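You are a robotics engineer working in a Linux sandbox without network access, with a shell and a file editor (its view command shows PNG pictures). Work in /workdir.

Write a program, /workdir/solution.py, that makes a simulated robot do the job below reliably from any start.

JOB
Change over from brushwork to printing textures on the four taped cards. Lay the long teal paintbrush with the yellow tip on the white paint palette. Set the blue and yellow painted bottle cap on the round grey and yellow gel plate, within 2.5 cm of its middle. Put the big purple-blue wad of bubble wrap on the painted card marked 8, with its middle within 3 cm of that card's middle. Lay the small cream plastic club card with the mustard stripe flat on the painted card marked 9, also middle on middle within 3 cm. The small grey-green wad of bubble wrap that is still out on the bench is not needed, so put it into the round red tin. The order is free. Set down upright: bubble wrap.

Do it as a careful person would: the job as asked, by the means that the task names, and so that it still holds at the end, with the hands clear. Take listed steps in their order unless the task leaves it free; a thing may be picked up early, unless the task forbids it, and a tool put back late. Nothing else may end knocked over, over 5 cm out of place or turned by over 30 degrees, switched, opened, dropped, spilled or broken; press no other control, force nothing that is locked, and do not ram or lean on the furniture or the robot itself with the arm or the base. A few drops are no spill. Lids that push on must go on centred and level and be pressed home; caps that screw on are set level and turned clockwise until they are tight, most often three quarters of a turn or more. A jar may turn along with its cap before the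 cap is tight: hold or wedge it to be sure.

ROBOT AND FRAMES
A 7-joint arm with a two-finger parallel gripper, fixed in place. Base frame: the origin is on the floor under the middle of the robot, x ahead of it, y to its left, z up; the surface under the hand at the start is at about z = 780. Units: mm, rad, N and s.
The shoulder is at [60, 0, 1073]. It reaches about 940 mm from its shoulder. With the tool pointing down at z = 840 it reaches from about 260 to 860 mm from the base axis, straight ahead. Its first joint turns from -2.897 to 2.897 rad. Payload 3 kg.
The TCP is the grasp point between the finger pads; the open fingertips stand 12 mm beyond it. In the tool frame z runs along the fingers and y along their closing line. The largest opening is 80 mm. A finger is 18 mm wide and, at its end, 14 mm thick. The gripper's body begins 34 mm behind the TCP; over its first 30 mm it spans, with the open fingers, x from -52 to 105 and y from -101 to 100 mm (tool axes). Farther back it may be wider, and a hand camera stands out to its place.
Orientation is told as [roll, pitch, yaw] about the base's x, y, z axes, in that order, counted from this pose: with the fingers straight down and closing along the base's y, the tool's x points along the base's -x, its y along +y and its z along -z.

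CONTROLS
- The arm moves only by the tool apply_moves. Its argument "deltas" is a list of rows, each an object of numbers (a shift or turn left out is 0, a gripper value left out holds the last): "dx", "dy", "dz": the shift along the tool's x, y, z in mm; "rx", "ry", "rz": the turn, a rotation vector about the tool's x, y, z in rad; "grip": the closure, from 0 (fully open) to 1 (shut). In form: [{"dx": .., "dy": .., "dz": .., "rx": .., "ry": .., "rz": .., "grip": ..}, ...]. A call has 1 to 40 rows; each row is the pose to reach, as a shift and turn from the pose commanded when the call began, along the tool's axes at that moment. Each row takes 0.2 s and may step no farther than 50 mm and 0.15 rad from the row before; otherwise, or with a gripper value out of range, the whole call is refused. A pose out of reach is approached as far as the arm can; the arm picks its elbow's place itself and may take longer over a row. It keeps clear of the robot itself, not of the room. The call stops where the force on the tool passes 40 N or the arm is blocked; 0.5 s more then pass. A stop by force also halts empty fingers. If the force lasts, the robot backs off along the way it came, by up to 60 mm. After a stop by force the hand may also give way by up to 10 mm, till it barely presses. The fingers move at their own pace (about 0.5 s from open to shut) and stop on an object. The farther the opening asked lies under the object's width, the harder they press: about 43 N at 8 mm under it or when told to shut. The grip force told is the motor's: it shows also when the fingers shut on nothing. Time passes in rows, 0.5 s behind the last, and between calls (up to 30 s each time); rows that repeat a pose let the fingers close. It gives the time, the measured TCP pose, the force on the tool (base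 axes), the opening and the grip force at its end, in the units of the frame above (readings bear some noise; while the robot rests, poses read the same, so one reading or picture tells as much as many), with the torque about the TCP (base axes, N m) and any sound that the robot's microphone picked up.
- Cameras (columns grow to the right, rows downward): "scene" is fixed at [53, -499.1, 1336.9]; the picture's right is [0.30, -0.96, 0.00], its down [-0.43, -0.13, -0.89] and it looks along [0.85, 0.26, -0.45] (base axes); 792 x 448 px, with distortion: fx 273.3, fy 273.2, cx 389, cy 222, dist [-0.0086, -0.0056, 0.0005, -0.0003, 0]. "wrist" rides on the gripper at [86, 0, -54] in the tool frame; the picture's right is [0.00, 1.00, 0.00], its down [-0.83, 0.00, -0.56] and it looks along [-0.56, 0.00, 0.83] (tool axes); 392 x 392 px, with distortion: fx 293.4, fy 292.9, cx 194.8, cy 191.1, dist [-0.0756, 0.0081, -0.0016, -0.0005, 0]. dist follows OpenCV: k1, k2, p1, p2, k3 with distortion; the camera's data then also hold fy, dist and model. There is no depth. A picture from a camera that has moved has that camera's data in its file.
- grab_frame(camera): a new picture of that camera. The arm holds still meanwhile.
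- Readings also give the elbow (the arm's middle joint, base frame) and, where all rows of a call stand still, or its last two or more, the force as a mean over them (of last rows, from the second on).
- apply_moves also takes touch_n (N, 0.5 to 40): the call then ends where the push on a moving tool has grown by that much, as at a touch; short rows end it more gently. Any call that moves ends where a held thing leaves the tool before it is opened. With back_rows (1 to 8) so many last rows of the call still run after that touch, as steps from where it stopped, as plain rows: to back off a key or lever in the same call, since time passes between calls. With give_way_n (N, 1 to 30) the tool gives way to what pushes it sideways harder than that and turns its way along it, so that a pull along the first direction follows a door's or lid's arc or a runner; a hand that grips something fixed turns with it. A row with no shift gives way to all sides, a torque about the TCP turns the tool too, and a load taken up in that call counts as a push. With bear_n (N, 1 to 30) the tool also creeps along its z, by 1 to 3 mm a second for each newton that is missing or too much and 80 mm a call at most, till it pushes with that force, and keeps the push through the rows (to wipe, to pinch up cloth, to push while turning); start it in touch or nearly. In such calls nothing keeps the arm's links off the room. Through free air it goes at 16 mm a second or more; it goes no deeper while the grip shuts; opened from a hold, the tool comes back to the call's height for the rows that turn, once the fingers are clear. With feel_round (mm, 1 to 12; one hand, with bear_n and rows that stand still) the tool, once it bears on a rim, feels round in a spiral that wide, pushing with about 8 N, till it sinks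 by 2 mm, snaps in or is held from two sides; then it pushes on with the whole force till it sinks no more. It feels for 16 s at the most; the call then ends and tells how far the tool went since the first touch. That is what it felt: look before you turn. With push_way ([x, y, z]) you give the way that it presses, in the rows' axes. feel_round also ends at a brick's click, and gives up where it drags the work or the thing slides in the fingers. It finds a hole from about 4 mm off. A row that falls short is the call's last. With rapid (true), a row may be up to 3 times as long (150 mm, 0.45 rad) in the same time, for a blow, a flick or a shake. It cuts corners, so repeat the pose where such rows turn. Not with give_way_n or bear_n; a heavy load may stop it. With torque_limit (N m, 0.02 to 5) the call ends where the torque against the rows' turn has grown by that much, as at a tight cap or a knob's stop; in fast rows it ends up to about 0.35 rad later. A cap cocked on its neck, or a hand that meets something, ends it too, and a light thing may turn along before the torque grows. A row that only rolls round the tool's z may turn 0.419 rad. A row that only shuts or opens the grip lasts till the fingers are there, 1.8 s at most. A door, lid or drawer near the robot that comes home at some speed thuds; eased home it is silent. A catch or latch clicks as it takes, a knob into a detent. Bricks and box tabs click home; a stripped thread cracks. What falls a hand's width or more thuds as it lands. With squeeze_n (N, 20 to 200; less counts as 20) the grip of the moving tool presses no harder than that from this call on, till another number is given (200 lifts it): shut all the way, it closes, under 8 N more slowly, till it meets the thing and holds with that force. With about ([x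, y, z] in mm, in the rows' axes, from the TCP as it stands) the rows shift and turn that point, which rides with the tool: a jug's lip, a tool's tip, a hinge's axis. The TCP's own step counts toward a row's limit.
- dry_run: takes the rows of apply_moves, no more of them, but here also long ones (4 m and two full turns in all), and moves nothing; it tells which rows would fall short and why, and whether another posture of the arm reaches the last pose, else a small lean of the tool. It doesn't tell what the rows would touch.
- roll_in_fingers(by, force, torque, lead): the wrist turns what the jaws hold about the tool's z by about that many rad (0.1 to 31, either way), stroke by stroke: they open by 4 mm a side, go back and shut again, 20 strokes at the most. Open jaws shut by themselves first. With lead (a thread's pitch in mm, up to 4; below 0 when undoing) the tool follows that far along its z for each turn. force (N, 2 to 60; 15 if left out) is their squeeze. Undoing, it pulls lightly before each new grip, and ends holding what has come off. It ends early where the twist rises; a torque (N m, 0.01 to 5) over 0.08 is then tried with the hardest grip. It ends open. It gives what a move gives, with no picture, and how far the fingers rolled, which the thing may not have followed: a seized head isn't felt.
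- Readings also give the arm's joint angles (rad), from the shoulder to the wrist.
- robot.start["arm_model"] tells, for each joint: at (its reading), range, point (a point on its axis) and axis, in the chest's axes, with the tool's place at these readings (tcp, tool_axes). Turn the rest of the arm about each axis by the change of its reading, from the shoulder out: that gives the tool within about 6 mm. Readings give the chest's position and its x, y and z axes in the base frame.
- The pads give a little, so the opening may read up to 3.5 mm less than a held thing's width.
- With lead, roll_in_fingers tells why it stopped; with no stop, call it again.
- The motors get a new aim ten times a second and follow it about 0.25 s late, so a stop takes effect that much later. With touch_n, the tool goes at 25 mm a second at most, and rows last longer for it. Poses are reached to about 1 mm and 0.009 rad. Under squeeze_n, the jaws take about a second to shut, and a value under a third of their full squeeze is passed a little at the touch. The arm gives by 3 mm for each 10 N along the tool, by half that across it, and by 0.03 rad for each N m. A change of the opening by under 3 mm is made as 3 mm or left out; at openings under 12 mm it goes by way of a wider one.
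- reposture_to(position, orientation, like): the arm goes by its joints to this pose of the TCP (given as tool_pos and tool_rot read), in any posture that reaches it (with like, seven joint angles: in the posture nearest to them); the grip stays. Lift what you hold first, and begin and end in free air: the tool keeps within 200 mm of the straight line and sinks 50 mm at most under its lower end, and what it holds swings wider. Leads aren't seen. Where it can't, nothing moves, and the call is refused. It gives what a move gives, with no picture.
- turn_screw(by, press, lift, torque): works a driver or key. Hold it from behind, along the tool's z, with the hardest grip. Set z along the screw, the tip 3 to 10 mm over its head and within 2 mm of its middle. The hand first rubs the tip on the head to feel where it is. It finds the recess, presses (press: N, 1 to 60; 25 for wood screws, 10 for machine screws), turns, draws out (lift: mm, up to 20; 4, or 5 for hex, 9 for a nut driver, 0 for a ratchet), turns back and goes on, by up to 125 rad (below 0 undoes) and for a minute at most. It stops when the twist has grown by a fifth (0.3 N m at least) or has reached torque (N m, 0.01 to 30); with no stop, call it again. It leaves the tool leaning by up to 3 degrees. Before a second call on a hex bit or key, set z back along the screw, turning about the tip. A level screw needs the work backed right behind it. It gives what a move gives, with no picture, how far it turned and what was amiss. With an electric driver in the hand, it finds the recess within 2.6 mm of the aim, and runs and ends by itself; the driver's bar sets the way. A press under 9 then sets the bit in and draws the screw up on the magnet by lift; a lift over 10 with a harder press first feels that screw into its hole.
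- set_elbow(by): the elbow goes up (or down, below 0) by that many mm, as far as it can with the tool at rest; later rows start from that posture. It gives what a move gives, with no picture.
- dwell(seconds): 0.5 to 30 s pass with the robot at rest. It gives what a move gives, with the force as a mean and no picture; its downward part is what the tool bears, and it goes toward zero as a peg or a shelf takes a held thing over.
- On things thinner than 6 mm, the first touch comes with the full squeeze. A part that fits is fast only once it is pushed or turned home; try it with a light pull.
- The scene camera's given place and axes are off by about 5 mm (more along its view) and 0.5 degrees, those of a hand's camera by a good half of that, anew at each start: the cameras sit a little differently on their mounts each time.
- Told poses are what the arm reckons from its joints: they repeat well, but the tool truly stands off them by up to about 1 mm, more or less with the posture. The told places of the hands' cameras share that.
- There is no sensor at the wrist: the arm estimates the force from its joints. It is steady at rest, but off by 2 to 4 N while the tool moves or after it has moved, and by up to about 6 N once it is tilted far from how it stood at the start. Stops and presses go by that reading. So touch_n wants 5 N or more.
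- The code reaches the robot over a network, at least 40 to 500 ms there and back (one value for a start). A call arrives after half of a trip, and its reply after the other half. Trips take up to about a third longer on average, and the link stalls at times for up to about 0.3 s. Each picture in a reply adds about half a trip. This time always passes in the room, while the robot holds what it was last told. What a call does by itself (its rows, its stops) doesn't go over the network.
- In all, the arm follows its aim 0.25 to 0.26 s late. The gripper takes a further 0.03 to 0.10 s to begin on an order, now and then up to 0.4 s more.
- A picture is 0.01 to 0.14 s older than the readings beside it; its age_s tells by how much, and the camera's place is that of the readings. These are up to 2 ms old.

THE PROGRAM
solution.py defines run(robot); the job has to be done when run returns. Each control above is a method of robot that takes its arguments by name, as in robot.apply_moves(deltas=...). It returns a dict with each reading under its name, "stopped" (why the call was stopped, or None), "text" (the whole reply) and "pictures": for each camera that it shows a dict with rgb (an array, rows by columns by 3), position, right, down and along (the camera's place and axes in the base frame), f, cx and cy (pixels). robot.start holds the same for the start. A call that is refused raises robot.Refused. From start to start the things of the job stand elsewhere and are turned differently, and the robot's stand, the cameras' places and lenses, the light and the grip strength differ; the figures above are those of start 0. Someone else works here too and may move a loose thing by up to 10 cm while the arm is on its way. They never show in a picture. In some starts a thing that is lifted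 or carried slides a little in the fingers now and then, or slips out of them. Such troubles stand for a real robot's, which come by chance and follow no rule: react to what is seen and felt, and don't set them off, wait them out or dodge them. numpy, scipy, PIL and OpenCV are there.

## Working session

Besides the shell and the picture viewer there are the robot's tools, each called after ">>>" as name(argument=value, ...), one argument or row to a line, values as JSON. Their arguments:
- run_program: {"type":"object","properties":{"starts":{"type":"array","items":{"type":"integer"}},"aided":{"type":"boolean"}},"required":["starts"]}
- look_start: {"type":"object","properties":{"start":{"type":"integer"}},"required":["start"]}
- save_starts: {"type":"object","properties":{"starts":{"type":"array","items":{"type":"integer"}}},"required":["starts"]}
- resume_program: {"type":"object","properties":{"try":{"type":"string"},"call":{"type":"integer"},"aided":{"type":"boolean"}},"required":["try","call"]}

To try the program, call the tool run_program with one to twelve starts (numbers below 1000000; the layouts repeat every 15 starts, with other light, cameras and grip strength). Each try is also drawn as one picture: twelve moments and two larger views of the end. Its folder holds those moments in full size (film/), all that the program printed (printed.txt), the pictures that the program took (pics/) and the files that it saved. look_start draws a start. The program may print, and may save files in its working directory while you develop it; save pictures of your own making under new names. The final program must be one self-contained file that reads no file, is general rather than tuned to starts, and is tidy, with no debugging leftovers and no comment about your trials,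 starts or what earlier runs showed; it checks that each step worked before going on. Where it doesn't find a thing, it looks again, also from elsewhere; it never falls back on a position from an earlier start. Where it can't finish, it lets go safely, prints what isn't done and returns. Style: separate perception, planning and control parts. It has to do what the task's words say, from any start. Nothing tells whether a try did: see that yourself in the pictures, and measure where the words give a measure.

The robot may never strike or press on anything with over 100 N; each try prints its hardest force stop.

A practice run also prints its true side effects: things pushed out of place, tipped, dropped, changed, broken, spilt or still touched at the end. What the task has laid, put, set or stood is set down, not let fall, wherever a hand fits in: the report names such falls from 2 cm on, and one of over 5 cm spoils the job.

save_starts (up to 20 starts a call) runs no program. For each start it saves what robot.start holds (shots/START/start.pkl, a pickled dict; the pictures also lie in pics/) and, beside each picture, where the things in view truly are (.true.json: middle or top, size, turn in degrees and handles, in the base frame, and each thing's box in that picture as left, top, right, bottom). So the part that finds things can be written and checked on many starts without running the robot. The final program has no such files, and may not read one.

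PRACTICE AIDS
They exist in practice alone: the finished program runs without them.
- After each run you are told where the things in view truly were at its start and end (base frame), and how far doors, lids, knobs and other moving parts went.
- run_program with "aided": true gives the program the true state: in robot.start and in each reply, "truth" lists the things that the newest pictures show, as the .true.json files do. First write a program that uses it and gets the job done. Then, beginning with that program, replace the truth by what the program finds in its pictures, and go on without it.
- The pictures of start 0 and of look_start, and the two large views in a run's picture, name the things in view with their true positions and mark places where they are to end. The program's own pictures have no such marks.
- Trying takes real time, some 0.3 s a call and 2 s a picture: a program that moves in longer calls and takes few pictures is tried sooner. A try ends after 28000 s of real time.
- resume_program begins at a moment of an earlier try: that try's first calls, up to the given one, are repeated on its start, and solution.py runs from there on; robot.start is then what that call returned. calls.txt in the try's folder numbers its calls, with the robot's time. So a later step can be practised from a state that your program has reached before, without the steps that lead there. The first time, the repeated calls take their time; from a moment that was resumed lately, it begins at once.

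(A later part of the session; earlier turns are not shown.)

```bash
cd /workdir && for s in 32 38; do awk '/== club card/{c++} c==1' runs/019_start$s/log.txt | sed 's/  */ /g' | cut -c1-150 | grep -v "^[0-9]* apply.* w 80.0" | head -24; done; awk '/== bottle cap/{c++} c==1' runs/019_start33/log.txt | grep -v "^[0-9]" | cut -c1-150;  for s in 32 33 36 37; do grep -B6 "no longer" runs/019_start$s/log.txt | grep -E "find.* 1 m|\*|!!" | cut -c1-150; done
```

```text
== club card cpu 119
 find card marked 9 5 m0.58 r-1.07 [677.5 88.3 780.1] -90 true [678. 88. 782.] -90 err 0.6 t2.0
 find club card 5 m0.44 r-0.16 [329.7 286.3 794.2] -90 true [330. 287. 796.] -90 err 0.8 t1.9
 support -12.0
 options 3 48
 plan [329. 328. 801.] [ 28. 0. -180.] safety 0.90 cost 0.00
 plan [678. 70. 843.] [40. -0. 0.] safety 1.00 cost 0.00
 find club card 1 m0.14 r-0.62 [329.1 286.1 794.2] -90 true [330. 287. 796.] -90 err 1.3 t0.3
302 apply [329.8, 328.2, 886.1] [ 0.49 -0. -3.14] F [0.4, -0.4, 0.3] w 22.7 0.1 
303 apply [329.0, 328.7, 809.2] [ 0.49 -0. -3.14] F [0.5, 0.1, 0.3] w 22.7 0.0 {'touch_n': 7} 
304 apply [329.6, 328.6, 802.9] [ 0.49 -0. -3.14] F [-0.2, 0.8, 0.6] w 22.6 0.0 {'touch_n': 5} stopped in row 12: the force on the tool changed by as 
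305 apply [329.8, 319.7, 803.2] [ 0.48 0. -3.14] F [-1.3, 0.5, -0.3] w 22.7 0.0 
 * plastic[331.0, 284.0, 797.0] y-90.0 t6 was [330.0, 286.0, 797.0]
 * washi[330.0, 300.0, 789.0] y-90.0 t3 was [330.0, 300.0, 788.0]
306 apply [330.2, 320.7, 806.1] [ 0.49 0. -3.14] F [-0.6, 0.6, 8.1] w 16.1 21.1 {'squeeze_n': 20} 
 * plastic[329.0, 259.0, 821.0] y-90.0 t62 was [331.0, 284.0, 797.0]
 * washi[330.0, 300.0, 788.0] y-90.0 t0 was [330.0, 300.0, 789.0]
307 apply [328.6, 280.1, 860.9] [ 0.48 -0. -3.13] F [-0.6, -0.1, -1.8] w 0.6 20.9 
 * plastic[330.0, 259.0, 818.0] y-90.0 t62 was [329.0, 259.0, 821.0]
308 apply [328.7, 280.3, 857.9] [ 0.48 -0. -3.13] F [-0.2, -0.2, -0.3] w 0.6 21.3 
 * plastic[330.0, 261.0, 817.0] y-90.0 t59 was [330.0, 259.0, 818.0]
309 apply [328.7, 280.4, 857.9] [ 0.48 -0. -3.13] F [-0.2, -0.1, -0.3] w 11.6 0.1 
 * plastic[330.0, 259.0, 816.0] y-90.0 t56 was [330.0, 261.0, 817.0]
310 apply [329.2, 275.4, 849.2] [ 0.48 -0. -3.14] F [-0.8, 0.5, -0.5] w 11.6 0.2 
== club card cpu 98
 find card marked 9 5 m0.57 r0.09 [728.7 41. 780.7] -90 true [728. 38. 782.] -90 err 3.1 t2.0
 find club card 5 m0.44 r0.06 [380.7 238.8 795.4] -90 true [380. 237. 796.] -90 err 2.0 t1.6
 support -12.0
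 options 2 40
 plan [380. 281. 802.] [ 28. 0. -180.] safety 1.00 cost 0.00
 plan [729. 22. 843.] [40. 0. 0.] safety 1.00 cost 0.00
249 apply [380.5, 280.7, 886.9] [ 0.49 0. -3.13] F [-0.5, -0.4, 2.6] w 79.8 0.0 
 find club card 1 m0.20 r-0.48 [379.8 236.9 795.4] -90 true [380. 237. 796.] -90 err 0.2 t0.3
251 apply [380.6, 280.8, 887.4] [ 0.48 0. -3.13] F [-0.4, -0.3, 2.1] w 22.5 0.1 
252 apply [380.3, 280.7, 810.8] [ 0.49 -0. -3.13] F [0.6, -0.8, 0.8] w 22.5 0.1 {'touch_n': 7} 
253 apply [380.2, 281.2, 803.3] [ 0.49 -0. -3.13] F [0.6, -1.3, 3.0] w 22.2 0.1 {'touch_n': 5} stopped in row 13: the force on the tool changed by as 
254 apply [380.6, 272.5, 803.3] [0.48 0. 3.14] F [-0.4, 0.1, 2.0] w 22.5 0.0 
 * plastic[380.0, 237.0, 797.0] y-90.0 t4 was [380.0, 237.0, 797.0]
255 apply [380.8, 272.8, 805.7] [0.49 0. 3.14] F [0.6, -1.6, 7.9] w 15.9 19.7 {'squeeze_n': 20} 
 * plastic[380.0, 213.0, 822.0] y-89.0 t62 was [380.0, 237.0, 797.0]
256 apply [380.2, 233.2, 861.7] [ 0.48 -0. -3.14] F [-0.8, 0.0, 0.4] w 0.6 19.7 
 * plastic[380.0, 212.0, 818.0] y-89.0 t62 was [380.0, 213.0, 822.0]
257 apply [380.1, 233.1, 858.7] [ 0.48 -0. -3.14] F [-0.1, 0.0, 2.9] w 0.6 19.4 
 * plastic[380.0, 215.0, 817.0] y-89.0 t59 was [380.0, 212.0, 818.0]
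258 apply [380.1, 233.1, 858.8] [ 0.48 -0. -3.14] F [-0.1, 0.1, 2.8] w 11.7 0.0 
259 apply [380.7, 228.1, 849.8] [ 0.48 -0. -3.14] F [-1.0, -0.6, 1.5] w 11.7 0.0 
 * plastic[379.0, 213.0, 818.0] y-89.0 t62 was [380.0, 214.0, 817.0]
260 apply [379.6, 228.3, 849.9] [ 0.48 -0. -3.14] F [-0.1, -0.2, 1.6] w 2.1 0.0 {'squeeze_n': 20} stopped in row 1: the force on the tool passed its l
== bottle cap cpu 99
  find gel plate 5 m0.60 r-0.11 [873.4 314.6 781. ] -90  true [874. 315. 782.] -90 err 0.8 t1.9
  find bottle cap 5 m0.58 r0.00 [428.5 356.7 781. ] 126  true [429. 357. 780.] 125 err 0.6 t1.7
  options 261 0
!! bottle cap: there is no room for the hand
  find grey-green wad 1 m0.42 r0.00 [187.2 586.1 780.1] -154 TOPPLED true [208. 596. 780.] -168 err 23.0 t0.3
!! grey-green wad: the grey-green wad is no longer seen where it stood
  find purple-blue wad 1 m0.46 r0.00 [361.8 180.2 780.1] 145 TOPPLED true [382. 167. 780.] -3 err 24.1 t0.6
!! purple-blue wad: the purple-blue wad is no longer seen where it stood
  find purple-blue wad 1 m0.52 r0.00 [305.7 126.6 781. ] -173 TOPPLED true [329. 130. 780.] 117 err 23.6 t0.4
!! purple-blue wad: the purple-blue wad is no longer seen where it stood
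  find purple-blue wad 1 m0.57 r0.00 [456.4 275.8 781.3] -23 TOPPLED true [440. 286. 780.] 46 err 19.3 t0.4
!! purple-blue wad: the purple-blue wad is no longer seen where it stood
  find grey-green wad 1 m0.42 r0.02 [216.  297.  780.5] -126 TOPPLED true [227. 312. 780.] -39 err 18.6 t0.4
!! grey-green wad: the grey-green wad is no longer seen where it stood
      * green[226.0, 311.0, 826.0] y-39.0 t1 was [226.0, 312.0, 903.0]
      * green[227.0, 312.0, 817.0] y-39.0 t1 was [226.0, 311.0, 826.0]
!! grey-green wad: the red tin is no longer seen where it stood
```

```bash
cd /workdir && ls && wc -l src/*.py && cat build.sh && cat src/a_head.py src/b_views.py
```

```text
build.sh
dev
pics
runs
shots
solution.py
src
start0
view
  136 src/a_head.py
  219 src/b_views.py
  246 src/c_find.py
  151 src/c_wads.py
  253 src/d_plan.py
  118 src/e_arm.py
  436 src/f_job.py
 1559 total
#!/bin/bash
# build.sh final | stub | dev [watch height]
cd /workdir; cat src/[a-f]_*.py > dev/core.py
if [ "$1" = final ]; then cp dev/core.py solution.py
else (cat dev/core.py; echo "STUB=$([ "$1" = stub ] && echo True || echo False); WATCH=${2:-0}"; cat dev/aid.py) > solution.py; fi
python3 -c "import solution"
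"""Changes the bench over from brushwork to printing textures.

Parts: geometry, perception, planning, control, and the job that ties them together.
Lengths are in mm, angles in rad and places in the robot's base frame.
"""
import contextlib
import functools
import itertools
from dataclasses import dataclass, replace

import cv2
import numpy as np
from scipy import fft, ndimage, optimize
from scipy.spatial.transform import Rotation

# ======================================================================== geometry

UP = np.array([0.0, 0.0, 1.0])
TOOL_DOWN = np.diag([-1.0, 1.0, -1.0])
CAMERA_PLACE = np.array([86.0, 0.0, -54.0])
CAMERA_AXES = np.array([[0.0, -0.827, -0.562], [1.0, 0.0, 0.0], [0.0, -0.562, 0.827]])
CAMERA_TILT = np.arcsin(0.562)
WIDE_OPEN = 80.0
FINGERTIP = 12.0
FINGER_THICKNESS = 14.0
ROUGH_LEVEL = 780.0
BENCH_MIDDLE, BENCH_REACH = np.array([550.0, 180.0, ROUGH_LEVEL]), 620.0


class Trouble(Exception):
    """A step did not go as it should."""


def unit(vectors):
    return vectors / np.linalg.norm(vectors, axis=-1, keepdims=True)


def wrapped(angle):
    return (angle + np.pi) % (2 * np.pi) - np.pi


def level_way(heading):
    return np.array([np.cos(heading), np.sin(heading), 0.0])


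def turned(places, angle):
    return places @ np.array([[np.cos(angle), np.sin(angle)], [-np.sin(angle), np.cos(angle)]])


def apart(first, second):
    """The distance between two places as seen from above."""
    return np.linalg.norm(np.asarray(first)[..., :2] - np.asarray(second)[..., :2], axis=-1)


def hand_turn(yaw, pitch=0.0, roll=0.0):
    return Rotation.from_euler("xyz", [roll, pitch, yaw]).as_matrix() @ TOOL_DOWN


@dataclass(frozen=True)
class Pose:
    """The place of the TCP and the tool's axes (as columns)."""
    place: np.ndarray
    turn: np.ndarray

    def shifted(self, shift):
        return Pose(self.place + shift, self.turn)

    def at_height(self, z):
        return self.shifted((z - self.place[2]) * UP)


class Grid:
    """A level raster over the bench: rows run along the base's x, columns along its y."""

    def __init__(self, low, high, step):
        self.low, self.step = np.array(low[:2], float), step
        self.shape = tuple(int(n) + 1 for n in np.round((np.array(high[:2]) - self.low) / step))

    @classmethod
    def around(cls, middle, reach, step):
        return cls(np.array(middle[:2]) - reach, np.array(middle[:2]) + reach, step)

    def places(self):
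        return self.place(np.moveaxis(np.indices(self.shape), 0, -1))

    def points(self, z):
        return np.dstack([self.places(), np.broadcast_to(z, self.shape)])

    def place(self, cell):
        return self.low + self.step * np.asarray(cell, float)

    def cell(self, place):
        return (np.asarray(place)[..., :2] - self.low) / self.step


@dataclass(frozen=True)
class Kind:
    """A kind of thing, with its size."""
    name: str
    length: float
    width: float
    height: float
    is_round: bool = False


BRUSH = Kind("paintbrush", 200, 8, 8)
CAP = Kind("bottle cap", 31, 31, 9, True)
BIG_WAD = Kind("purple-blue wad", 70, 70, 86, True)
SMALL_WAD = Kind("grey-green wad", 40, 40, 74, True)
CLUB_CARD = Kind("club card", 86, 54, 1)
PALETTE = Kind("palette", 144, 114, 12)
GEL_PLATE = Kind("gel plate", 76, 76, 5, True)
TIN = Kind("red tin", 141, 141, 78, True)
CARD_8 = Kind("card marked 8", 120, 72, 0)
CARD_9 = Kind("card marked 9", 120, 72, 0)


@dataclass(frozen=True)
class Thing:
    """A thing as it was seen: the place under its middle, and the heading of its length or of its tip."""
    kind: Kind
    foot: np.ndarray
    heading: float = 0.0
    toppled: bool = False

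    @property
    def top(self):
        return self.foot + (self.kind.width if self.toppled else self.kind.height) * UP

    def beyond(self, places):
        """How far places lie outside the thing's outline; negative inside."""
        offset = turned(np.asarray(places)[..., :2] - self.foot[:2], -self.heading)
        if self.kind.is_round and not self.toppled:
            return np.linalg.norm(offset, axis=-1) - self.kind.width / 2
        size = np.array([self.kind.height if self.toppled else self.kind.length, self.kind.width])
        return (np.abs(offset) - size / 2).max(-1)

# ======================================================================== perception: pictures

WOOD = np.array([176.0, 128.0, 72.0])


def hue(rgb):
    """Red and blue against green, as logarithms: a colour without its lightness."""
    logs = np.log(np.asarray(rgb, np.float32) + 8)
    return logs[..., ::2] - logs[..., 1:2]


def unlike(hues, other):
    return np.linalg.norm(hues - other, axis=-1)


def vivid(rgb):
    """Colours with their hue stressed, since light and shade tell less about a thing."""
    rgb = np.asarray(rgb, np.float32)
    return 2 * rgb - rgb.mean(-1, keepdims=True)


class View:
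    """One picture of the hand camera, with the camera's place."""

    def __init__(self, picture, opening):
        self.raw, self.gains = np.asarray(picture["rgb"], np.uint8), np.ones(3, np.float32)
        self.told_place = np.array(picture["position"], float)
        axes = np.column_stack([picture["right"], picture["down"], picture["along"]])
        self.told_axes = Rotation.from_matrix(axes).as_matrix()
        self.matrix = np.array([[picture["f"], 0, picture["cx"]],
                                [0, picture.get("fy", picture["f"]), picture["cy"]], [0, 0, 1]])
        self.lens = np.array(picture.get("dist", np.zeros(5)), float)
        self.place, self.axes = self.told_place, self.told_axes
        self.clear = self.without_fingers(opening)

    def rgb(self):
        return cv2.GaussianBlur(self.raw * self.gains, (0, 0), 0.8)

    def vivid(self):
        return vivid(self.rgb)

    def correct(self, mount):
        """Applies the mount's error: a shift and a turn in the camera's own axes."""
        self.place = self.told_place + self.told_axes @ mount[:3]
        self.axes = self.told_axes @ Rotation.from_rotvec(mount[3:]).as_matrix()
        return self

    def without_fingers(self, opening):
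        """The mask of the pixels that the fingers leave clear."""
        clear = np.ones(self.raw.shape[:2], np.uint8)
        for side in (-1, 1):
            corners = np.array([[x, side * (opening / 2 + y), z] for x in (-14, 14)
                                for y, z in ((-3, 15), (18, 15), (-3, -34), (34, -34))])
            pixels = self.pixels((corners - CAMERA_PLACE) @ CAMERA_AXES)
            cv2.fillConvexPoly(clear, cv2.convexHull(pixels.astype(np.int32)), 0)
        return clear

    def pixels(self, local):
        depth = np.maximum(local[..., 2], 1.0)
        x, y = np.clip(local[..., 0] / depth, -1.5, 1.5), np.clip(local[..., 1] / depth, -1.5, 1.5)
        k1, k2, p1, p2, k3 = self.lens
        r2 = x * x + y * y
        gain = 1 + r2 * (k1 + r2 * (k2 + r2 * k3))
        bent = np.stack([x * gain + 2 * p1 * x * y + p2 * (r2 + 2 * x * x),
                         y * gain + 2 * p2 * x * y + p1 * (r2 + 2 * y * y)], -1)
        return bent * self.matrix.diagonal()[:2] + self.matrix[:2, 2]

    def project(self, points):
        return self.pixels((points - self.place) @ self.axes)

    def local_rays(self, pixels):
        flat = cv2.undistortPoints(np.asarray(pixels, float).reshape(-1, 1, 2), self.matrix, self.lens)[:, 0]
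        return unit(np.column_stack([flat, np.ones(len(flat))]))

    def sample(self, points, image):
        """A map made from the picture at a raster of points, and which of them are seen."""
        pixels = self.project(points).astype(np.float32)
        values = cv2.remap(image, pixels, None, cv2.INTER_LINEAR, borderMode=cv2.BORDER_REPLICATE)
        return values, cv2.remap(self.clear, pixels, None, cv2.INTER_NEAREST) > 0

    def places_seen(self, z):
        """For each pixel, the place where its line of sight meets the level z."""
        pixels = np.moveaxis(np.indices(self.clear.shape)[::-1], 0, -1)
        rays = self.local_rays(pixels).reshape(*self.clear.shape, 3) @ self.axes.T
        return self.place[:2] + rays[..., :2] * (z - self.place[2]) / np.minimum(rays[..., 2:], -0.01)

    def target(self, z):
        """Where the middle of the picture meets the level z."""
        return self.place + self.axes[:, 2] * (z - self.place[2]) / self.axes[2, 2]

    def steepness(self, points):
        """The cosine of the angle by which the sight of points leans off the vertical."""
        return unit(self.place - points)[..., 2]

    def shows(self, points, border):
        """Which points lie clear of the fingers and by a border inside the picture."""
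        inner = cv2.erode(self.clear, np.ones((2 * border + 1,) * 2, np.uint8), borderValue=0)
        return ndimage.map_coordinates(inner, self.project(points).T[::-1], order=0) > 0

    def from_level(self, z):
        """The homography from the level z to the undistorted picture."""
        return self.matrix @ self.axes.T @ np.column_stack([[1, 0, 0], [0, 1, 0], z * UP - self.place])


class Look:
    """Pictures of one part of the bench."""

    def __init__(self, views, level):
        self.views, self.level = views, level

    def mosaic(self, grid, z):
        """The level z as seen from above, each part from the pictures that look down on it best."""
        points = grid.points(z)
        total, weights = 0, 0
        for view in self.views:
            values, seen = view.sample(points, view.rgb)
            weight = (seen * view.steepness(points) ** 20)[..., None]
            total, weights = total + weight * values, weights + weight
        return (total / (weights + 1e-30)).astype(np.float32), weights[..., 0] > 0

    def best_views(self, point, count=5):
        showing = [view for view in self.views if view.shows(point[None], 5)[0]]
        showing.sort(key=lambda view: -view.steepness(point))
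        return [view for view in showing[:count] if view.steepness(point) > 0.88 * showing[0].steepness(point)]


def white_balance(views):
    """The gains for red, green and blue that give the bench's wood its known colour."""
    hues = np.vstack([hue(view.raw[::4, ::4]).reshape(-1, 2) for view in views])
    wood = hue(WOOD)
    for reach in (0.3, 0.25, 0.2, 0.15):
        wood = np.median(hues[unlike(hues, wood) < reach], 0)
    return np.exp(np.insert(hue(WOOD) - wood, 1, 0))


def matched_rays(views):
    """Features seen in two pictures: the pictures' numbers and the rays in their cameras' axes."""
    sift, matcher = cv2.SIFT_create(900, contrastThreshold=0.015, enable_precise_upscale=True), cv2.BFMatcher()
    found = []
    for view in views:
        grey = cv2.cvtColor(view.raw, cv2.COLOR_RGB2GRAY)
        spots, looks = sift.detectAndCompute(grey, view.clear)
        found.append((view.local_rays([spot.pt for spot in spots]), looks) if len(spots) > 1 else None)
    matches = []
    for i, j in itertools.combinations(range(len(views)), 2):
        if found[i] and found[j] and 50 < np.linalg.norm(views[i].place - views[j].place) < 400:
            for best, second in matcher.knnMatch(found[i][1], found[j][1], k=2):
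                if best.distance < 0.7 * second.distance:
                    matches.append([i, j, *found[i][0][best.queryIdx], *found[j][0][best.trainIdx]])
    matches = np.array(matches).reshape(-1, 8)
    return matches[:, 0].astype(int), matches[:, 1].astype(int), matches[:, 2:5], matches[:, 5:]


def calibrate(views):
    """The error of the hand camera's mount, and the bench's level, from overlapping pictures."""
    first, second, rays_1, rays_2 = matched_rays(views)

    def meet(mount):
        places = np.array([view.correct(mount).place for view in views])
        axes = np.array([view.axes for view in views])
        a, b = np.einsum("nij,nj->ni", axes[first], rays_1), np.einsum("nij,nj->ni", axes[second], rays_2)
        base, normal = places[second] - places[first], np.cross(a, b)
        size = np.linalg.norm(normal, axis=1) + 1e-6
        depth = np.sum(np.cross(base, b) * normal, 1) / size ** 2
        return np.sum(base * normal, 1) / size, places[first, 2] + a[:, 2] * depth

    def misfit(mount):
        return np.concatenate([meet(mount)[0][good], mount / [3, 3, 3, 0.006, 0.006, 0.006]])

    mount = np.zeros(6)
    for limit in (12.0, 2.0):
        gaps, heights = meet(mount)
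        good = (np.abs(gaps) < limit) & (np.abs(heights - ROUGH_LEVEL - 50) < 100)
        if good.sum() < 30:
            raise Trouble("the pictures have too little in common")
        mount = optimize.least_squares(misfit, mount, loss="soft_l1", f_scale=0.5,
                                       x_scale=[1, 1, 1, 0.003, 0.003, 0.003]).x
    heights = meet(mount)[1][good]
    near = np.abs(heights[:, None] - heights) < 2
    return mount, float(np.median(heights[near[near.sum(1).argmax()]]))


def fine_detail(view):
    """The undistorted picture's fine detail, with the mask of clear pixels as a fourth channel."""
    image = np.log(view.rgb + 12)
    detail = image - cv2.GaussianBlur(image, (0, 0), 4)
    return cv2.undistort(np.dstack([detail, view.clear.astype(np.float32)]), view.matrix, view.lens)


def raised_points(views, level):
    """Points on the raised things in the first view, by sweeping a level plane through all views."""
    def overlap(a, b):
        return cv2.GaussianBlur(np.einsum("ijk,ijk->ij", a[..., :3], b[..., :3]), (0, 0), 2.2)

    main, details = views[0], [fine_detail(view) for view in views]
    grain = 0.015 ** 2
    own = overlap(details[0], details[0]) + grain
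    heights = np.concatenate([-np.geomspace(800, 12, 22), np.arange(-4, 60, 4), np.arange(60, 200, 3)])
    scores = []
    for z in level + heights:
        likeness = []
        for view, detail in zip(views[1:], details[1:]):
            warp = view.from_level(z) @ np.linalg.inv(main.from_level(z))
            moved = cv2.warpPerspective(detail, warp, own.shape[::-1], flags=cv2.INTER_LINEAR | cv2.WARP_INVERSE_MAP)
            likeness.append((moved[..., 3] > 0.99) * overlap(details[0], moved)
                            / np.sqrt(own * (overlap(moved, moved) + grain)))
        scores.append((np.sum(likeness, 0) - np.min(likeness, 0)) / (len(likeness) - 1))
    scores = np.array(scores)
    found, best = heights[scores.argmax(0)], scores.max(0)
    rival = np.where(np.abs(heights[:, None, None] - found) > 20, scores, -1).max(0)
    sure = (best > 0.6) & (best > rival + 0.1) & (details[0][..., 3] > 0.99)
    found = cv2.filterSpeckles(np.where(sure, found, -999).astype(np.int16), -999, 40, 6)[0]
    rows, columns = np.nonzero(found >= 12)
    rays = np.column_stack([columns, rows, np.ones(len(rows))]) @ np.linalg.inv(main.matrix).T @ main.axes.T
    return main.place + rays * ((level + found[rows, columns] - main.place[2]) / rays[:, 2])[:, None]
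```

```bash
cd /workdir && cat src/c_find.py src/c_wads.py
```

```text
# ======================================================================== perception: flat things

def peaks(scores, spacing, count):
    """The cells of the highest local maxima."""
    cells = np.argwhere((scores == ndimage.maximum_filter(scores, 2 * int(spacing) + 1)) & (scores > 0))
    return [tuple(cell) for cell in cells[np.argsort(-scores[tuple(cells.T)])[:count]]]


@dataclass(frozen=True)
class Patch:
    """A box or an oval of one colour, in a thing's own frame."""
    is_oval: bool
    colour: tuple
    middle: tuple
    size: tuple
    degrees: float = 0.0

    def cover(self, places, softness):
        local, half = np.abs(turned(places - self.middle, -np.radians(self.degrees))), np.array(self.size) / 2
        beyond = (np.linalg.norm(local / half, axis=-1) - 1) * half.min() if self.is_oval else (local - half).max(-1)
        return (1 - np.tanh(beyond / softness))[..., None] / 2


oval, box = functools.partial(Patch, True), functools.partial(Patch, False)


class Sketch:
    """How a thing looks from above, as patches painted over each other.

    The grain is its finest detail, and a match with less than the least merit is something else.
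    """

    def __init__(self, grain, least_merit, *patches):
        self.grain, self.least_merit, self.patches = grain, least_merit, patches
        self.half = np.max([np.abs(patch.middle) + np.array(patch.size) / 2 for patch in patches], 0)
        self.extent = np.linalg.norm(self.half)
        count = int(4 * self.extent / grain) + 8 if any(patch.middle != (0, 0) for patch in patches) else 1
        self.headings = np.arange(count) * 2 * np.pi / count

    def paint(self, places, softness):
        """The colour at places, weighted by how far the thing covers them, and that cover."""
        colour, cover = np.zeros(3), 0
        for patch in self.patches:
            part = patch.cover(places, softness)
            colour, cover = colour + part * (vivid(patch.colour) - colour), cover + part * (1 - cover)
        return colour, cover


TEAL, TAPE, PAPER, INK = (55, 95, 130), (32, 128, 220), (205, 206, 204), (42, 42, 46)
BLUE_PAINT, PALE_YELLOW, ORANGE = (58, 100, 215), (205, 198, 130), (210, 160, 45)
SKETCHES = {
    BRUSH: Sketch(
        2, 0.2, box(TEAL, (-23, 0), (154, 4)), oval(TEAL, (-5, 0), (118, 6)), box(TEAL, (32, 0), (44, 6)),
        box((162, 152, 150), (68, 0), (28, 4.5)), oval((195, 168, 75), (90, 0), (18, 7))),
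    CAP: Sketch(
        2, 0.34, oval((42, 43, 110), (0, 0), (30, 30)), oval((182, 172, 132), (-3, -3), (23, 14), -54)),
    CLUB_CARD: Sketch(
        3, 0.19, box((195, 175, 135), (0, 0), (86, 54)), box((127, 100, 28), (30.8, 0), (24.4, 54)),
        box((150, 132, 100), (-12, 13.5), (45, 5)), box((176, 156, 118), (-12, -11), (46, 22))),
    PALETTE: Sketch(
        4, 0.1, box((182, 176, 189), (0, 0), (140, 111)),
        *[oval((148, 143, 160), (along, -36), (25, 25)) for along in (-54, -27, 0, 27)],
        oval((204, 192, 22), (53, -37), (27, 23)), oval((166, 110, 21), (-50, -41), (24, 8), 35),
        oval((43, 43, 72), (-29, -42), (12, 8)), oval((74, 116, 80), (2, -42), (15, 7), 20),
        oval((31, 107, 119), (25, 33), (24, 45), 9), oval((79, 92, 102), (-3, 19), (11, 24), -20)),
    GEL_PLATE: Sketch(
        3, 0.1, oval((148, 133, 115), (0, 0), (74, 74)), oval(ORANGE, (-15, -20), (35, 21), -31),
        oval(ORANGE, (-30, -4), (9, 19)), oval((209, 204, 87), (20, -13), (21, 32), -6),
        oval((177, 152, 58), (-20, 14), (12, 19)), oval((20, 16, 39), (-1, 4), (14, 15)),
        oval((71, 60, 91), (-3, 19), (17, 11))),
    TIN: Sketch(
        4, 0.06, oval((145, 98, 55), (0, 0), (164, 164)), oval((100, 35, 25), (0, 0), (141, 141)),
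        oval((20, 12, 10), (0, 0), (137, 137)), oval((52, 42, 32), (0, 0), (90, 90))),
    CARD_8: Sketch(
        4, 0.28, box(TAPE, (0, 1), (152, 108)), box(PAPER, (0, 1), (132, 89)),
        oval(INK, (40.5, 2), (13, 12)), oval(INK, (40.5, -9), (14, 13)),
        oval(PAPER, (40.5, 3), (6, 8)), oval(PAPER, (40.5, -10), (7, 9)),
        box(PALE_YELLOW, (6, 33), (42, 15)), oval(BLUE_PAINT, (-19, 7), (65, 25), -41),
        oval(BLUE_PAINT, (13, -24), (37, 17), -24), oval(BLUE_PAINT, (-40, -24), (22, 28)),
        oval((82, 158, 220), (-22, -16), (56, 22), -25)),
    CARD_9: Sketch(
        4, 0.28, box(TAPE, (-10, -1), (130, 92), 4), box(PAPER, (0, 1), (130, 71), 4),
        oval(INK, (-22, 5), (15, 17)), oval(INK, (-20, -3), (7, 16), -30), oval(PAPER, (-22, 5), (6, 12)),
        oval((165, 185, 210), (48, -37), (60, 22), 27), box(PALE_YELLOW, (-28, -28), (70, 15), 6),
        oval(BLUE_PAINT, (38, -13), (42, 25), 24), oval((75, 115, 155), (9, -10), (50, 15), 33),
        oval(BLUE_PAINT, (-32, -12), (18, 8), 25)),
}
DIMMEST, BRIGHTEST = 0.45, 1.8
IN_PLACE = 12.0


def sweep(sketch, images):
    """How well the sketch matches at each cell of some level images, and at which heading."""
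    size = images.shape[1:3]
    planes = np.concatenate([images, images.sum(3, keepdims=True), (images ** 2).sum(3, keepdims=True)], 3)
    spectra = fft.rfft2(np.moveaxis(planes, 3, 0))
    radius = int(sketch.extent / sketch.grain) + 1
    places = Grid.around((0, 0), radius * sketch.grain, sketch.grain).places()
    best, best_heading = np.zeros(images.shape[:3], np.float32), np.zeros(images.shape[:3])
    for heading in sketch.headings:
        colour, cover = sketch.paint(turned(places, -heading), 0.7 * sketch.grain)
        colour, weight = colour / (cover + 1e-6), cover ** 4
        mean = (colour * weight).sum((0, 1)) / weight.sum()
        pattern = float(np.sum(weight * (colour - mean) ** 2))
        colour -= mean.mean()
        power = float(np.sum(weight * colour ** 2))
        kernels = np.moveaxis(np.dstack([weight * colour, weight]), 2, 0).astype(np.float32)
        kernels = fft.rfft2(kernels, size).conj()[:, None]
        cross = fft.irfft2((spectra[:3] * kernels[:3]).sum(0), size)
        sums, squares = fft.irfft2(spectra[3:] * kernels[3], size)
        gain = np.clip(cross / power, DIMMEST, BRIGHTEST)
        misfit = squares - sums ** 2 / float(3 * weight.sum()) - gain * (2 * cross - gain * power)
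        score = 1 / (1 + np.abs(misfit) / (gain ** 2 * pattern))
        score -= 0.6 * np.array([cv2.blur(plane, (9, 9)) for plane in score])
        best_heading[score > best] = heading
        best = np.maximum(best, score)
    return np.roll(best, radius, (1, 2)), np.roll(best_heading, radius, (1, 2))


class SketchFit:
    """Compares a sketch, laid at a pose (x, y, z of its face, heading), with pictures."""

    def __init__(self, sketch):
        self.step = max(1.0, 0.5 * sketch.grain)
        self.leeway = np.diag([4, 4, 0, 4 / sketch.extent * (len(sketch.headings) > 1)])[[0, 1, 3]]
        self.places = Grid(-sketch.half - 7, sketch.half + 7, self.step).places()
        self.colour, self.cover = sketch.paint(self.places, 1.3 * self.step)
        self.inside = self.cover[..., 0] > 0.04
        self.veils = (self.cover * np.dstack([self.places, np.ones(self.inside.shape)]))[:, :, None] * np.ones((3, 1))

    def parts(self, view, pose):
        """Where the picture shows the thing, its own colours there, and those that it hides."""
        points = np.dstack([turned(self.places, pose[3]), np.zeros(self.inside.shape)]) + pose[:3]
        values, seen = view.sample(points, view.vivid)
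        margin = np.dstack([values, values ** 2, np.ones_like(values[..., 0])]) * (seen & ~self.inside)[..., None]
        margin = cv2.GaussianBlur(margin, (0, 0), 3.5 / self.step) + 1e-4 * margin.mean((0, 1)) + 1e-9
        mean = margin[..., :3] / margin[..., 6:]
        spread = np.sqrt(np.abs(margin[..., 3:6] / margin[..., 6:] - mean ** 2))
        behind, used = np.clip(values, mean - spread, mean + spread), seen & self.inside
        return used, (values - (1 - self.cover) * behind)[used], (self.cover * behind)[used]

    def unveiled(self, used, colours):
        """Colours less the even or sloping grey that glare or shade may have laid over them."""
        veils = self.veils[used].reshape(-1, 3)
        amounts = np.linalg.solve(veils.T @ veils + 1e-3 * np.eye(3), veils.T @ colours.ravel())
        return colours - (veils @ amounts).reshape(-1, 3)

    def misfit(self, used, own):
        colour, own = self.unveiled(used, self.colour[used]), self.unveiled(used, own)
        return own - colour * np.clip(np.sum(own * colour) / (np.sum(colour ** 2) + 1e-9), DIMMEST, BRIGHTEST)

    def refined(self, view, pose):
        """The nearby pose, at the same height, that fits a picture best."""
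        def misfits(change):
            used, own, _ = self.parts(view, pose + change @ self.leeway)
            misfit = np.zeros(self.colour.shape)
            misfit[used] = self.misfit(used, own)
            return np.append(np.arcsinh(misfit / 40), change)

        change = np.zeros(3)
        for probe in (0.4, 0.3, 0.2, 0.15, 0.1, 0.1):
            slopes = np.array([misfits(change + probe * way) - misfits(change - probe * way) for way in np.eye(3)])
            change -= 2.6 * probe * np.linalg.solve(slopes @ slopes.T, slopes @ misfits(change))
        return pose + change @ self.leeway

    def score(self, view, pose):
        """The share that the sketch explains, of what neither the background nor one plain colour does."""
        used, own, hidden = self.parts(view, pose)
        cover = self.cover[used]
        if cover.sum() < 0.6 * self.cover.sum():
            return 0.0
        plain = self.unveiled(used, own - cover * np.sum(own * cover, 0) / np.sum(cover ** 2))
        return 1 - np.sum(self.misfit(used, own) ** 2) / (min(np.sum((own - hidden) ** 2), np.sum(plain ** 2)) + 1e-9)


def sketch_candidates(sketch, views, middle, reach, z):
    """The poses at which the pictures, each on its own, are most like the sketch."""
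    cells = fft.next_fast_len(int(2 * min(reach + sketch.extent, 290) / sketch.grain), real=True)
    grids = [Grid.around(middle if reach < 200 else view.target(z), (cells - 1) * sketch.grain / 2, sketch.grain)
             for view in views]
    samples = [view.sample(grid.points(z), view.vivid) for view, grid in zip(views, grids)]
    scores, headings = sweep(sketch, np.array([values for values, _ in samples]))
    found = []
    for view, grid, (_, seen), score, heading in zip(views, grids, samples, scores, headings):
        for cell in peaks(score * seen * (apart(grid.places(), middle) < reach), 12 / sketch.grain, 3):
            found.append((score[cell], view, np.array([*grid.place(cell), z, heading[cell]])))
    return sorted(found, key=lambda candidate: -candidate[0])[:12]


def crossing(views, poses):
    """The one pose that pictures agree on: where their lines of sight to it cross."""
    poses = np.array(poses)
    rays = unit(poses[:, :3] - [view.place for view in views])
    across = np.eye(3) - rays[:, :, None] * rays[:, None]
    weak = np.diag([0, 0, 0.002])
    place = np.linalg.solve(across.sum(0) + weak, np.einsum("nij,nj->i", across, poses[:, :3]) + weak @ poses[0, :3])
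    return np.append(place, poses[0, 3] + np.median(wrapped(poses[:, 3] - poses[0, 3])))


def agreed(fit, views, pose):
    """The pose fitted to all pictures that show the thing about as well as the best one."""
    for _ in range(2):
        poses = [fit.refined(view, pose) for view in views]
        scores = np.array([fit.score(view, pose) for view, pose in zip(views, poses)])
        good = np.flatnonzero(scores >= scores.max() - 0.15)
        pose = crossing([views[i] for i in good], [poses[i] for i in good])
    return pose


def convincing(matches, least_merit, last):
    """The best match that is good enough; where the thing was last seen, a fainter one will do."""
    for merit, thing in sorted(matches, key=lambda match: -match[0]):
        if merit > least_merit * (0.3 if last and apart(thing.foot, last.foot) < IN_PLACE else 1):
            return thing
    return None


def find_flat(kind, look, middle, reach, last):
    """The best match of a kind's sketch in any one picture, then fitted to all pictures that agree."""
    sketch = SKETCHES[kind]
    fit, matches = SketchFit(sketch), []
    for likeness, view, pose in sketch_candidates(sketch, look.views, middle, reach, middle[2] + kind.height):
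        pose = fit.refined(view, pose)
        matches.append((likeness * fit.score(view, pose), Thing(kind, pose[:3] - kind.height * UP, pose[3])))
    thing = convincing(matches, sketch.least_merit, last)
    if thing is None:
        return None
    pose = agreed(fit, look.best_views(thing.top) or look.views, np.append(thing.top, thing.heading))
    foot = pose[:3] - kind.height * UP
    if foot[2] < look.level + 7 and kind is not CLUB_CARD:
        foot[2] = look.level
    return Thing(kind, foot, pose[3])


def find_support(card, view, level):
    """How far along a raised club card the teal roll lies that shows under it in a slanted picture."""
    across = level_way(card.heading + np.pi / 2)
    across *= np.sign((view.place - card.foot) @ across)
    along = np.arange(-42, 43, 2.0)
    points = card.foot + along[:, None, None] * level_way(card.heading) + np.arange(6, 26, 2.0)[:, None] * across
    points[..., 2] = level
    rgb = view.sample(points, view.rgb)[0]
    teal = ndimage.gaussian_filter1d((rgb[..., 1] - rgb[..., 0]).max(1), 4)
    return along[teal.argmax()] if abs(along[teal.argmax()]) < 22 else 0.0


# ======================================================================== perception: wads

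TIN_INSIDE = (44, 33, 22)
LEAST_WAD_LIKENESS = 0.32


class Backdrop:
    """The bench from above without its loose things: the painted mat, and bare wood all round it."""

    def __init__(self, look):
        self.grid = Grid.around(BENCH_MIDDLE, BENCH_REACH, 2.0)
        mosaic, seen = look.mosaic(self.grid, look.level)
        covered = seen & (unlike(hue(cv2.GaussianBlur(mosaic, (0, 0), 5)), hue(WOOD)) > 0.2)
        core = ndimage.distance_transform_edt(ndimage.binary_fill_holes(covered)) * self.grid.step > 125
        mat = ndimage.distance_transform_edt(~core) * self.grid.step < 135
        self.rgb = np.where((mat & seen)[..., None], mosaic, WOOD).astype(np.float32)
        self.level = look.level

    def at(self, places):
        cells = self.grid.cell(places)[..., ::-1].astype(np.float32)
        return cv2.remap(self.rgb, cells, None, cv2.INTER_LINEAR, borderValue=tuple(WOOD))

    def clutter(self, look, thing):
        """Points on the low things that lie round a thing, which only their colour tells from the bench."""
        grid = Grid.around(thing.foot, 70, 2.0)
        other = unlike(hue(look.mosaic(grid, self.level + 5)[0]), hue(self.at(grid.places()))) > 0.3
        return grid.points(self.level + 10)[other & (thing.beyond(grid.places()) > 5)]

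    def behind(self, view, tin):
        """The picture as it would be without the loose things, and which of its pixels look into the tin."""
        rgb = self.at(view.places_seen(self.level))
        in_tin = tin.beyond(view.places_seen(tin.top[2])) < 0 if tin else np.zeros(view.clear.shape, bool)
        rgb[in_tin] = TIN_INSIDE
        return rgb, in_tin


def tin_contents(look, tin):
    """Points on what already stands in the tin, which is all bluer than the tin's inside."""
    grid = Grid.around(tin.foot, tin.kind.width / 2, 2.0)
    points = grid.points(tin.foot[2] + 30)
    rgb = look.views[0].sample(points, look.views[0].rgb)[0]
    return points[(hue(cv2.GaussianBlur(rgb, (0, 0), 1))[..., 1] > -0.03) & (tin.beyond(points) < -15)]


class WadModel:
    """A wad: a film that tints what is behind it, shaped like a bullet with the given (height, radius) pairs."""

    def __init__(self, tint, outline, lying_tilt, lying_height):
        self.tint, self.middle_height = np.array(tint, np.float32), outline[-1][0] / 2
        self.standing = np.array([radius * level_way(heading) + height * UP for height, radius in outline
                                  for heading in np.radians(np.arange(0, 360, 20))])
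        tipped = Rotation.from_euler("y", lying_tilt).apply(self.standing - self.middle_height * UP)
        self.lying = tipped + lying_height * UP

    def hull(self, wad):
        points = self.lying if wad.toppled else self.standing
        return wad.foot + np.column_stack([turned(points[:, :2], wad.heading), points[:, 2]])


WADS = {BIG_WAD: WadModel((56, 60, 109), ((0, 29), (20, 30), (40, 26), (60, 20), (78, 8), (86, 0)), 1.83, 26.5),
        SMALL_WAD: WadModel((41, 60, 64), ((0, 15), (30, 15.5), (55, 14), (66, 8), (74, 0)), 1.65, 15.0)}
EDGE_NORMALS = np.array([level_way(heading)[:2] for heading in np.radians(np.arange(0, 360, 15))], np.float32).T


class Silhouette:
    """For each pixel of a picture, how much it looks like a wad and how much like the backdrop."""

    def __init__(self, model, view, behind, in_tin):
        seen, behind = hue(cv2.GaussianBlur(view.rgb, (0, 0), 1.2)), cv2.GaussianBlur(behind, (0, 0), 1.4)
        through = model.tint + 0.25 * behind
        wad = np.exp(-0.5 * (unlike(seen, hue(through)) / 0.12) ** 2)
        bare = np.exp(-0.5 * (unlike(seen, hue(behind)) / 0.12) ** 2)
        lightness = view.rgb[..., 1] / (behind[..., 1] + 8)
        light = (cv2.blur(bare * lightness, (91, 91)) + 0.01) / (cv2.blur(bare, (91, 91)) + 0.01)
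        wad *= np.clip(5 * view.rgb[..., 1] / (light * through[..., 1]) - 2.2, 0, 1)
        bare = np.maximum(bare, 0.25 * in_tin)
        self.shares = np.dstack([wad, bare]) / (wad + bare + 0.05)[..., None]
        self.model, self.view = model, view
        warmth = hue(view.rgb) @ np.float32([1, -1])
        self.mottle = np.abs(warmth - cv2.GaussianBlur(warmth, (0, 0), 2.5))

    def blobs(self, level, middle, reach):
        """Places where a patch of a wad's colour and size stands out from the backdrop."""
        z = level + self.model.middle_height
        grid = Grid.around(self.view.target(z), 280, 4.0)
        shares, seen = self.view.sample(grid.points(z), self.shares)
        shares, radius = shares * seen[..., None], self.model.standing[:, 0].max() / grid.step
        score = (cv2.GaussianBlur(shares[..., 0], (0, 0), 0.6 * radius)
                 * cv2.GaussianBlur(shares[..., 1], (0, 0), 1.5 * radius))
        cells = peaks(score * (apart(grid.places(), middle) < reach), 2 * radius, 3)
        return [(score[cell], np.append(grid.place(cell), level)) for cell in cells]

    def outlined(self, wad):
        """The window of the picture round a wad, and how far its pixels lie outside the wad's outline."""
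        corners = self.view.project(self.model.hull(wad)).astype(np.float32)
        low, high = np.clip([corners.min(0) - 14, corners.max(0) + 14], 0, self.view.clear.shape[::-1]).astype(int)
        window = np.s_[low[1]:high[1], low[0]:high[0]]
        pixels = np.moveaxis(np.mgrid[window][::-1], 0, -1).astype(np.float32)
        return window, (pixels @ EDGE_NORMALS - (corners @ EDGE_NORMALS).max(0)).max(-1)

    def overlap(self, wad):
        """The overlap of a wad's outline with the patch of its colour, as a share of the two together."""
        window, beyond = self.outlined(wad)
        inside, near = np.clip([0.5 - beyond / 2, 2 - beyond / 7], 0, 1) * self.view.clear[window]
        wad, bare = np.moveaxis(self.shares[window], -1, 0)
        return np.sum(inside * wad) / (np.sum(inside + (near - inside) * (0.3 + 0.7 * wad - 0.3 * bare)) + 1)

    def likeness(self, wad):
        """The overlap, less where the patch is not mottled as bubbles are or does not stand free."""
        window, beyond = self.outlined(wad)
        core, round_it = beyond < -2, np.abs(beyond - 7) < 5
        if not (core.any() and round_it.any()):
            return 0.0
        mottled = min(np.median(self.mottle[window][core]) / 0.04, 1) ** 2
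        return self.overlap(wad) * mottled * self.shares[window][round_it, 1].mean()


def fitted_wad(guess, silhouettes):
    """The overlap and the pose of the wad, near a guess, whose outline fits the pictures best."""
    def wad(change):
        turn = change[2] / 25 if guess.toppled else 0
        return replace(guess, foot=guess.foot + np.append(change[:2], 0), heading=guess.heading + turn)

    def misfit(change):
        return -np.mean([silhouette.overlap(wad(change)) for silhouette in silhouettes])

    count = 3 if guess.toppled else 2
    fit = optimize.minimize(misfit, np.zeros(count), method="Nelder-Mead", options={
        "initial_simplex": np.vstack([np.zeros(count), 6 * np.eye(count)]), "xatol": 0.5, "fatol": 0.01})
    return -fit.fun, wad(fit.x)


def find_wad(kind, look, middle, reach, last, backdrop, tin):
    """The patch most like a wad, fitted as a standing or as a toppled one."""
    silhouettes = [Silhouette(WADS[kind], view, *backdrop.behind(view, tin)) for view in look.views]
    blobs = [blob for silhouette in silhouettes for blob in silhouette.blobs(look.level, middle, reach)]
    spots, matches = [], []
    for _, foot in sorted(blobs, key=lambda blob: -blob[0]):
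        views = look.best_views(foot + 30 * UP)
        showing = [silhouette for silhouette in silhouettes if silhouette.view in views]
        if showing and len(spots) < 5 and all(apart(foot, spot) > 35 for spot in spots):
            spots.append(foot)
            fits = [fitted_wad(Thing(kind, foot), showing)]
            lying = [Thing(kind, fits[0][1].foot, heading, True) for heading in np.radians(np.arange(0, 180, 30))]
            guess = max(lying, key=lambda wad: sum(silhouette.overlap(wad) for silhouette in showing))
            fits += [fitted_wad(replace(guess, heading=guess.heading + turn), showing) for turn in (0, np.pi)]
            wad = max(fits, key=lambda fit: fit[0])[1]
            matches.append((np.mean([silhouette.likeness(wad) for silhouette in showing]), wad))
    return convincing(matches, LEAST_WAD_LIKENESS, last)
```

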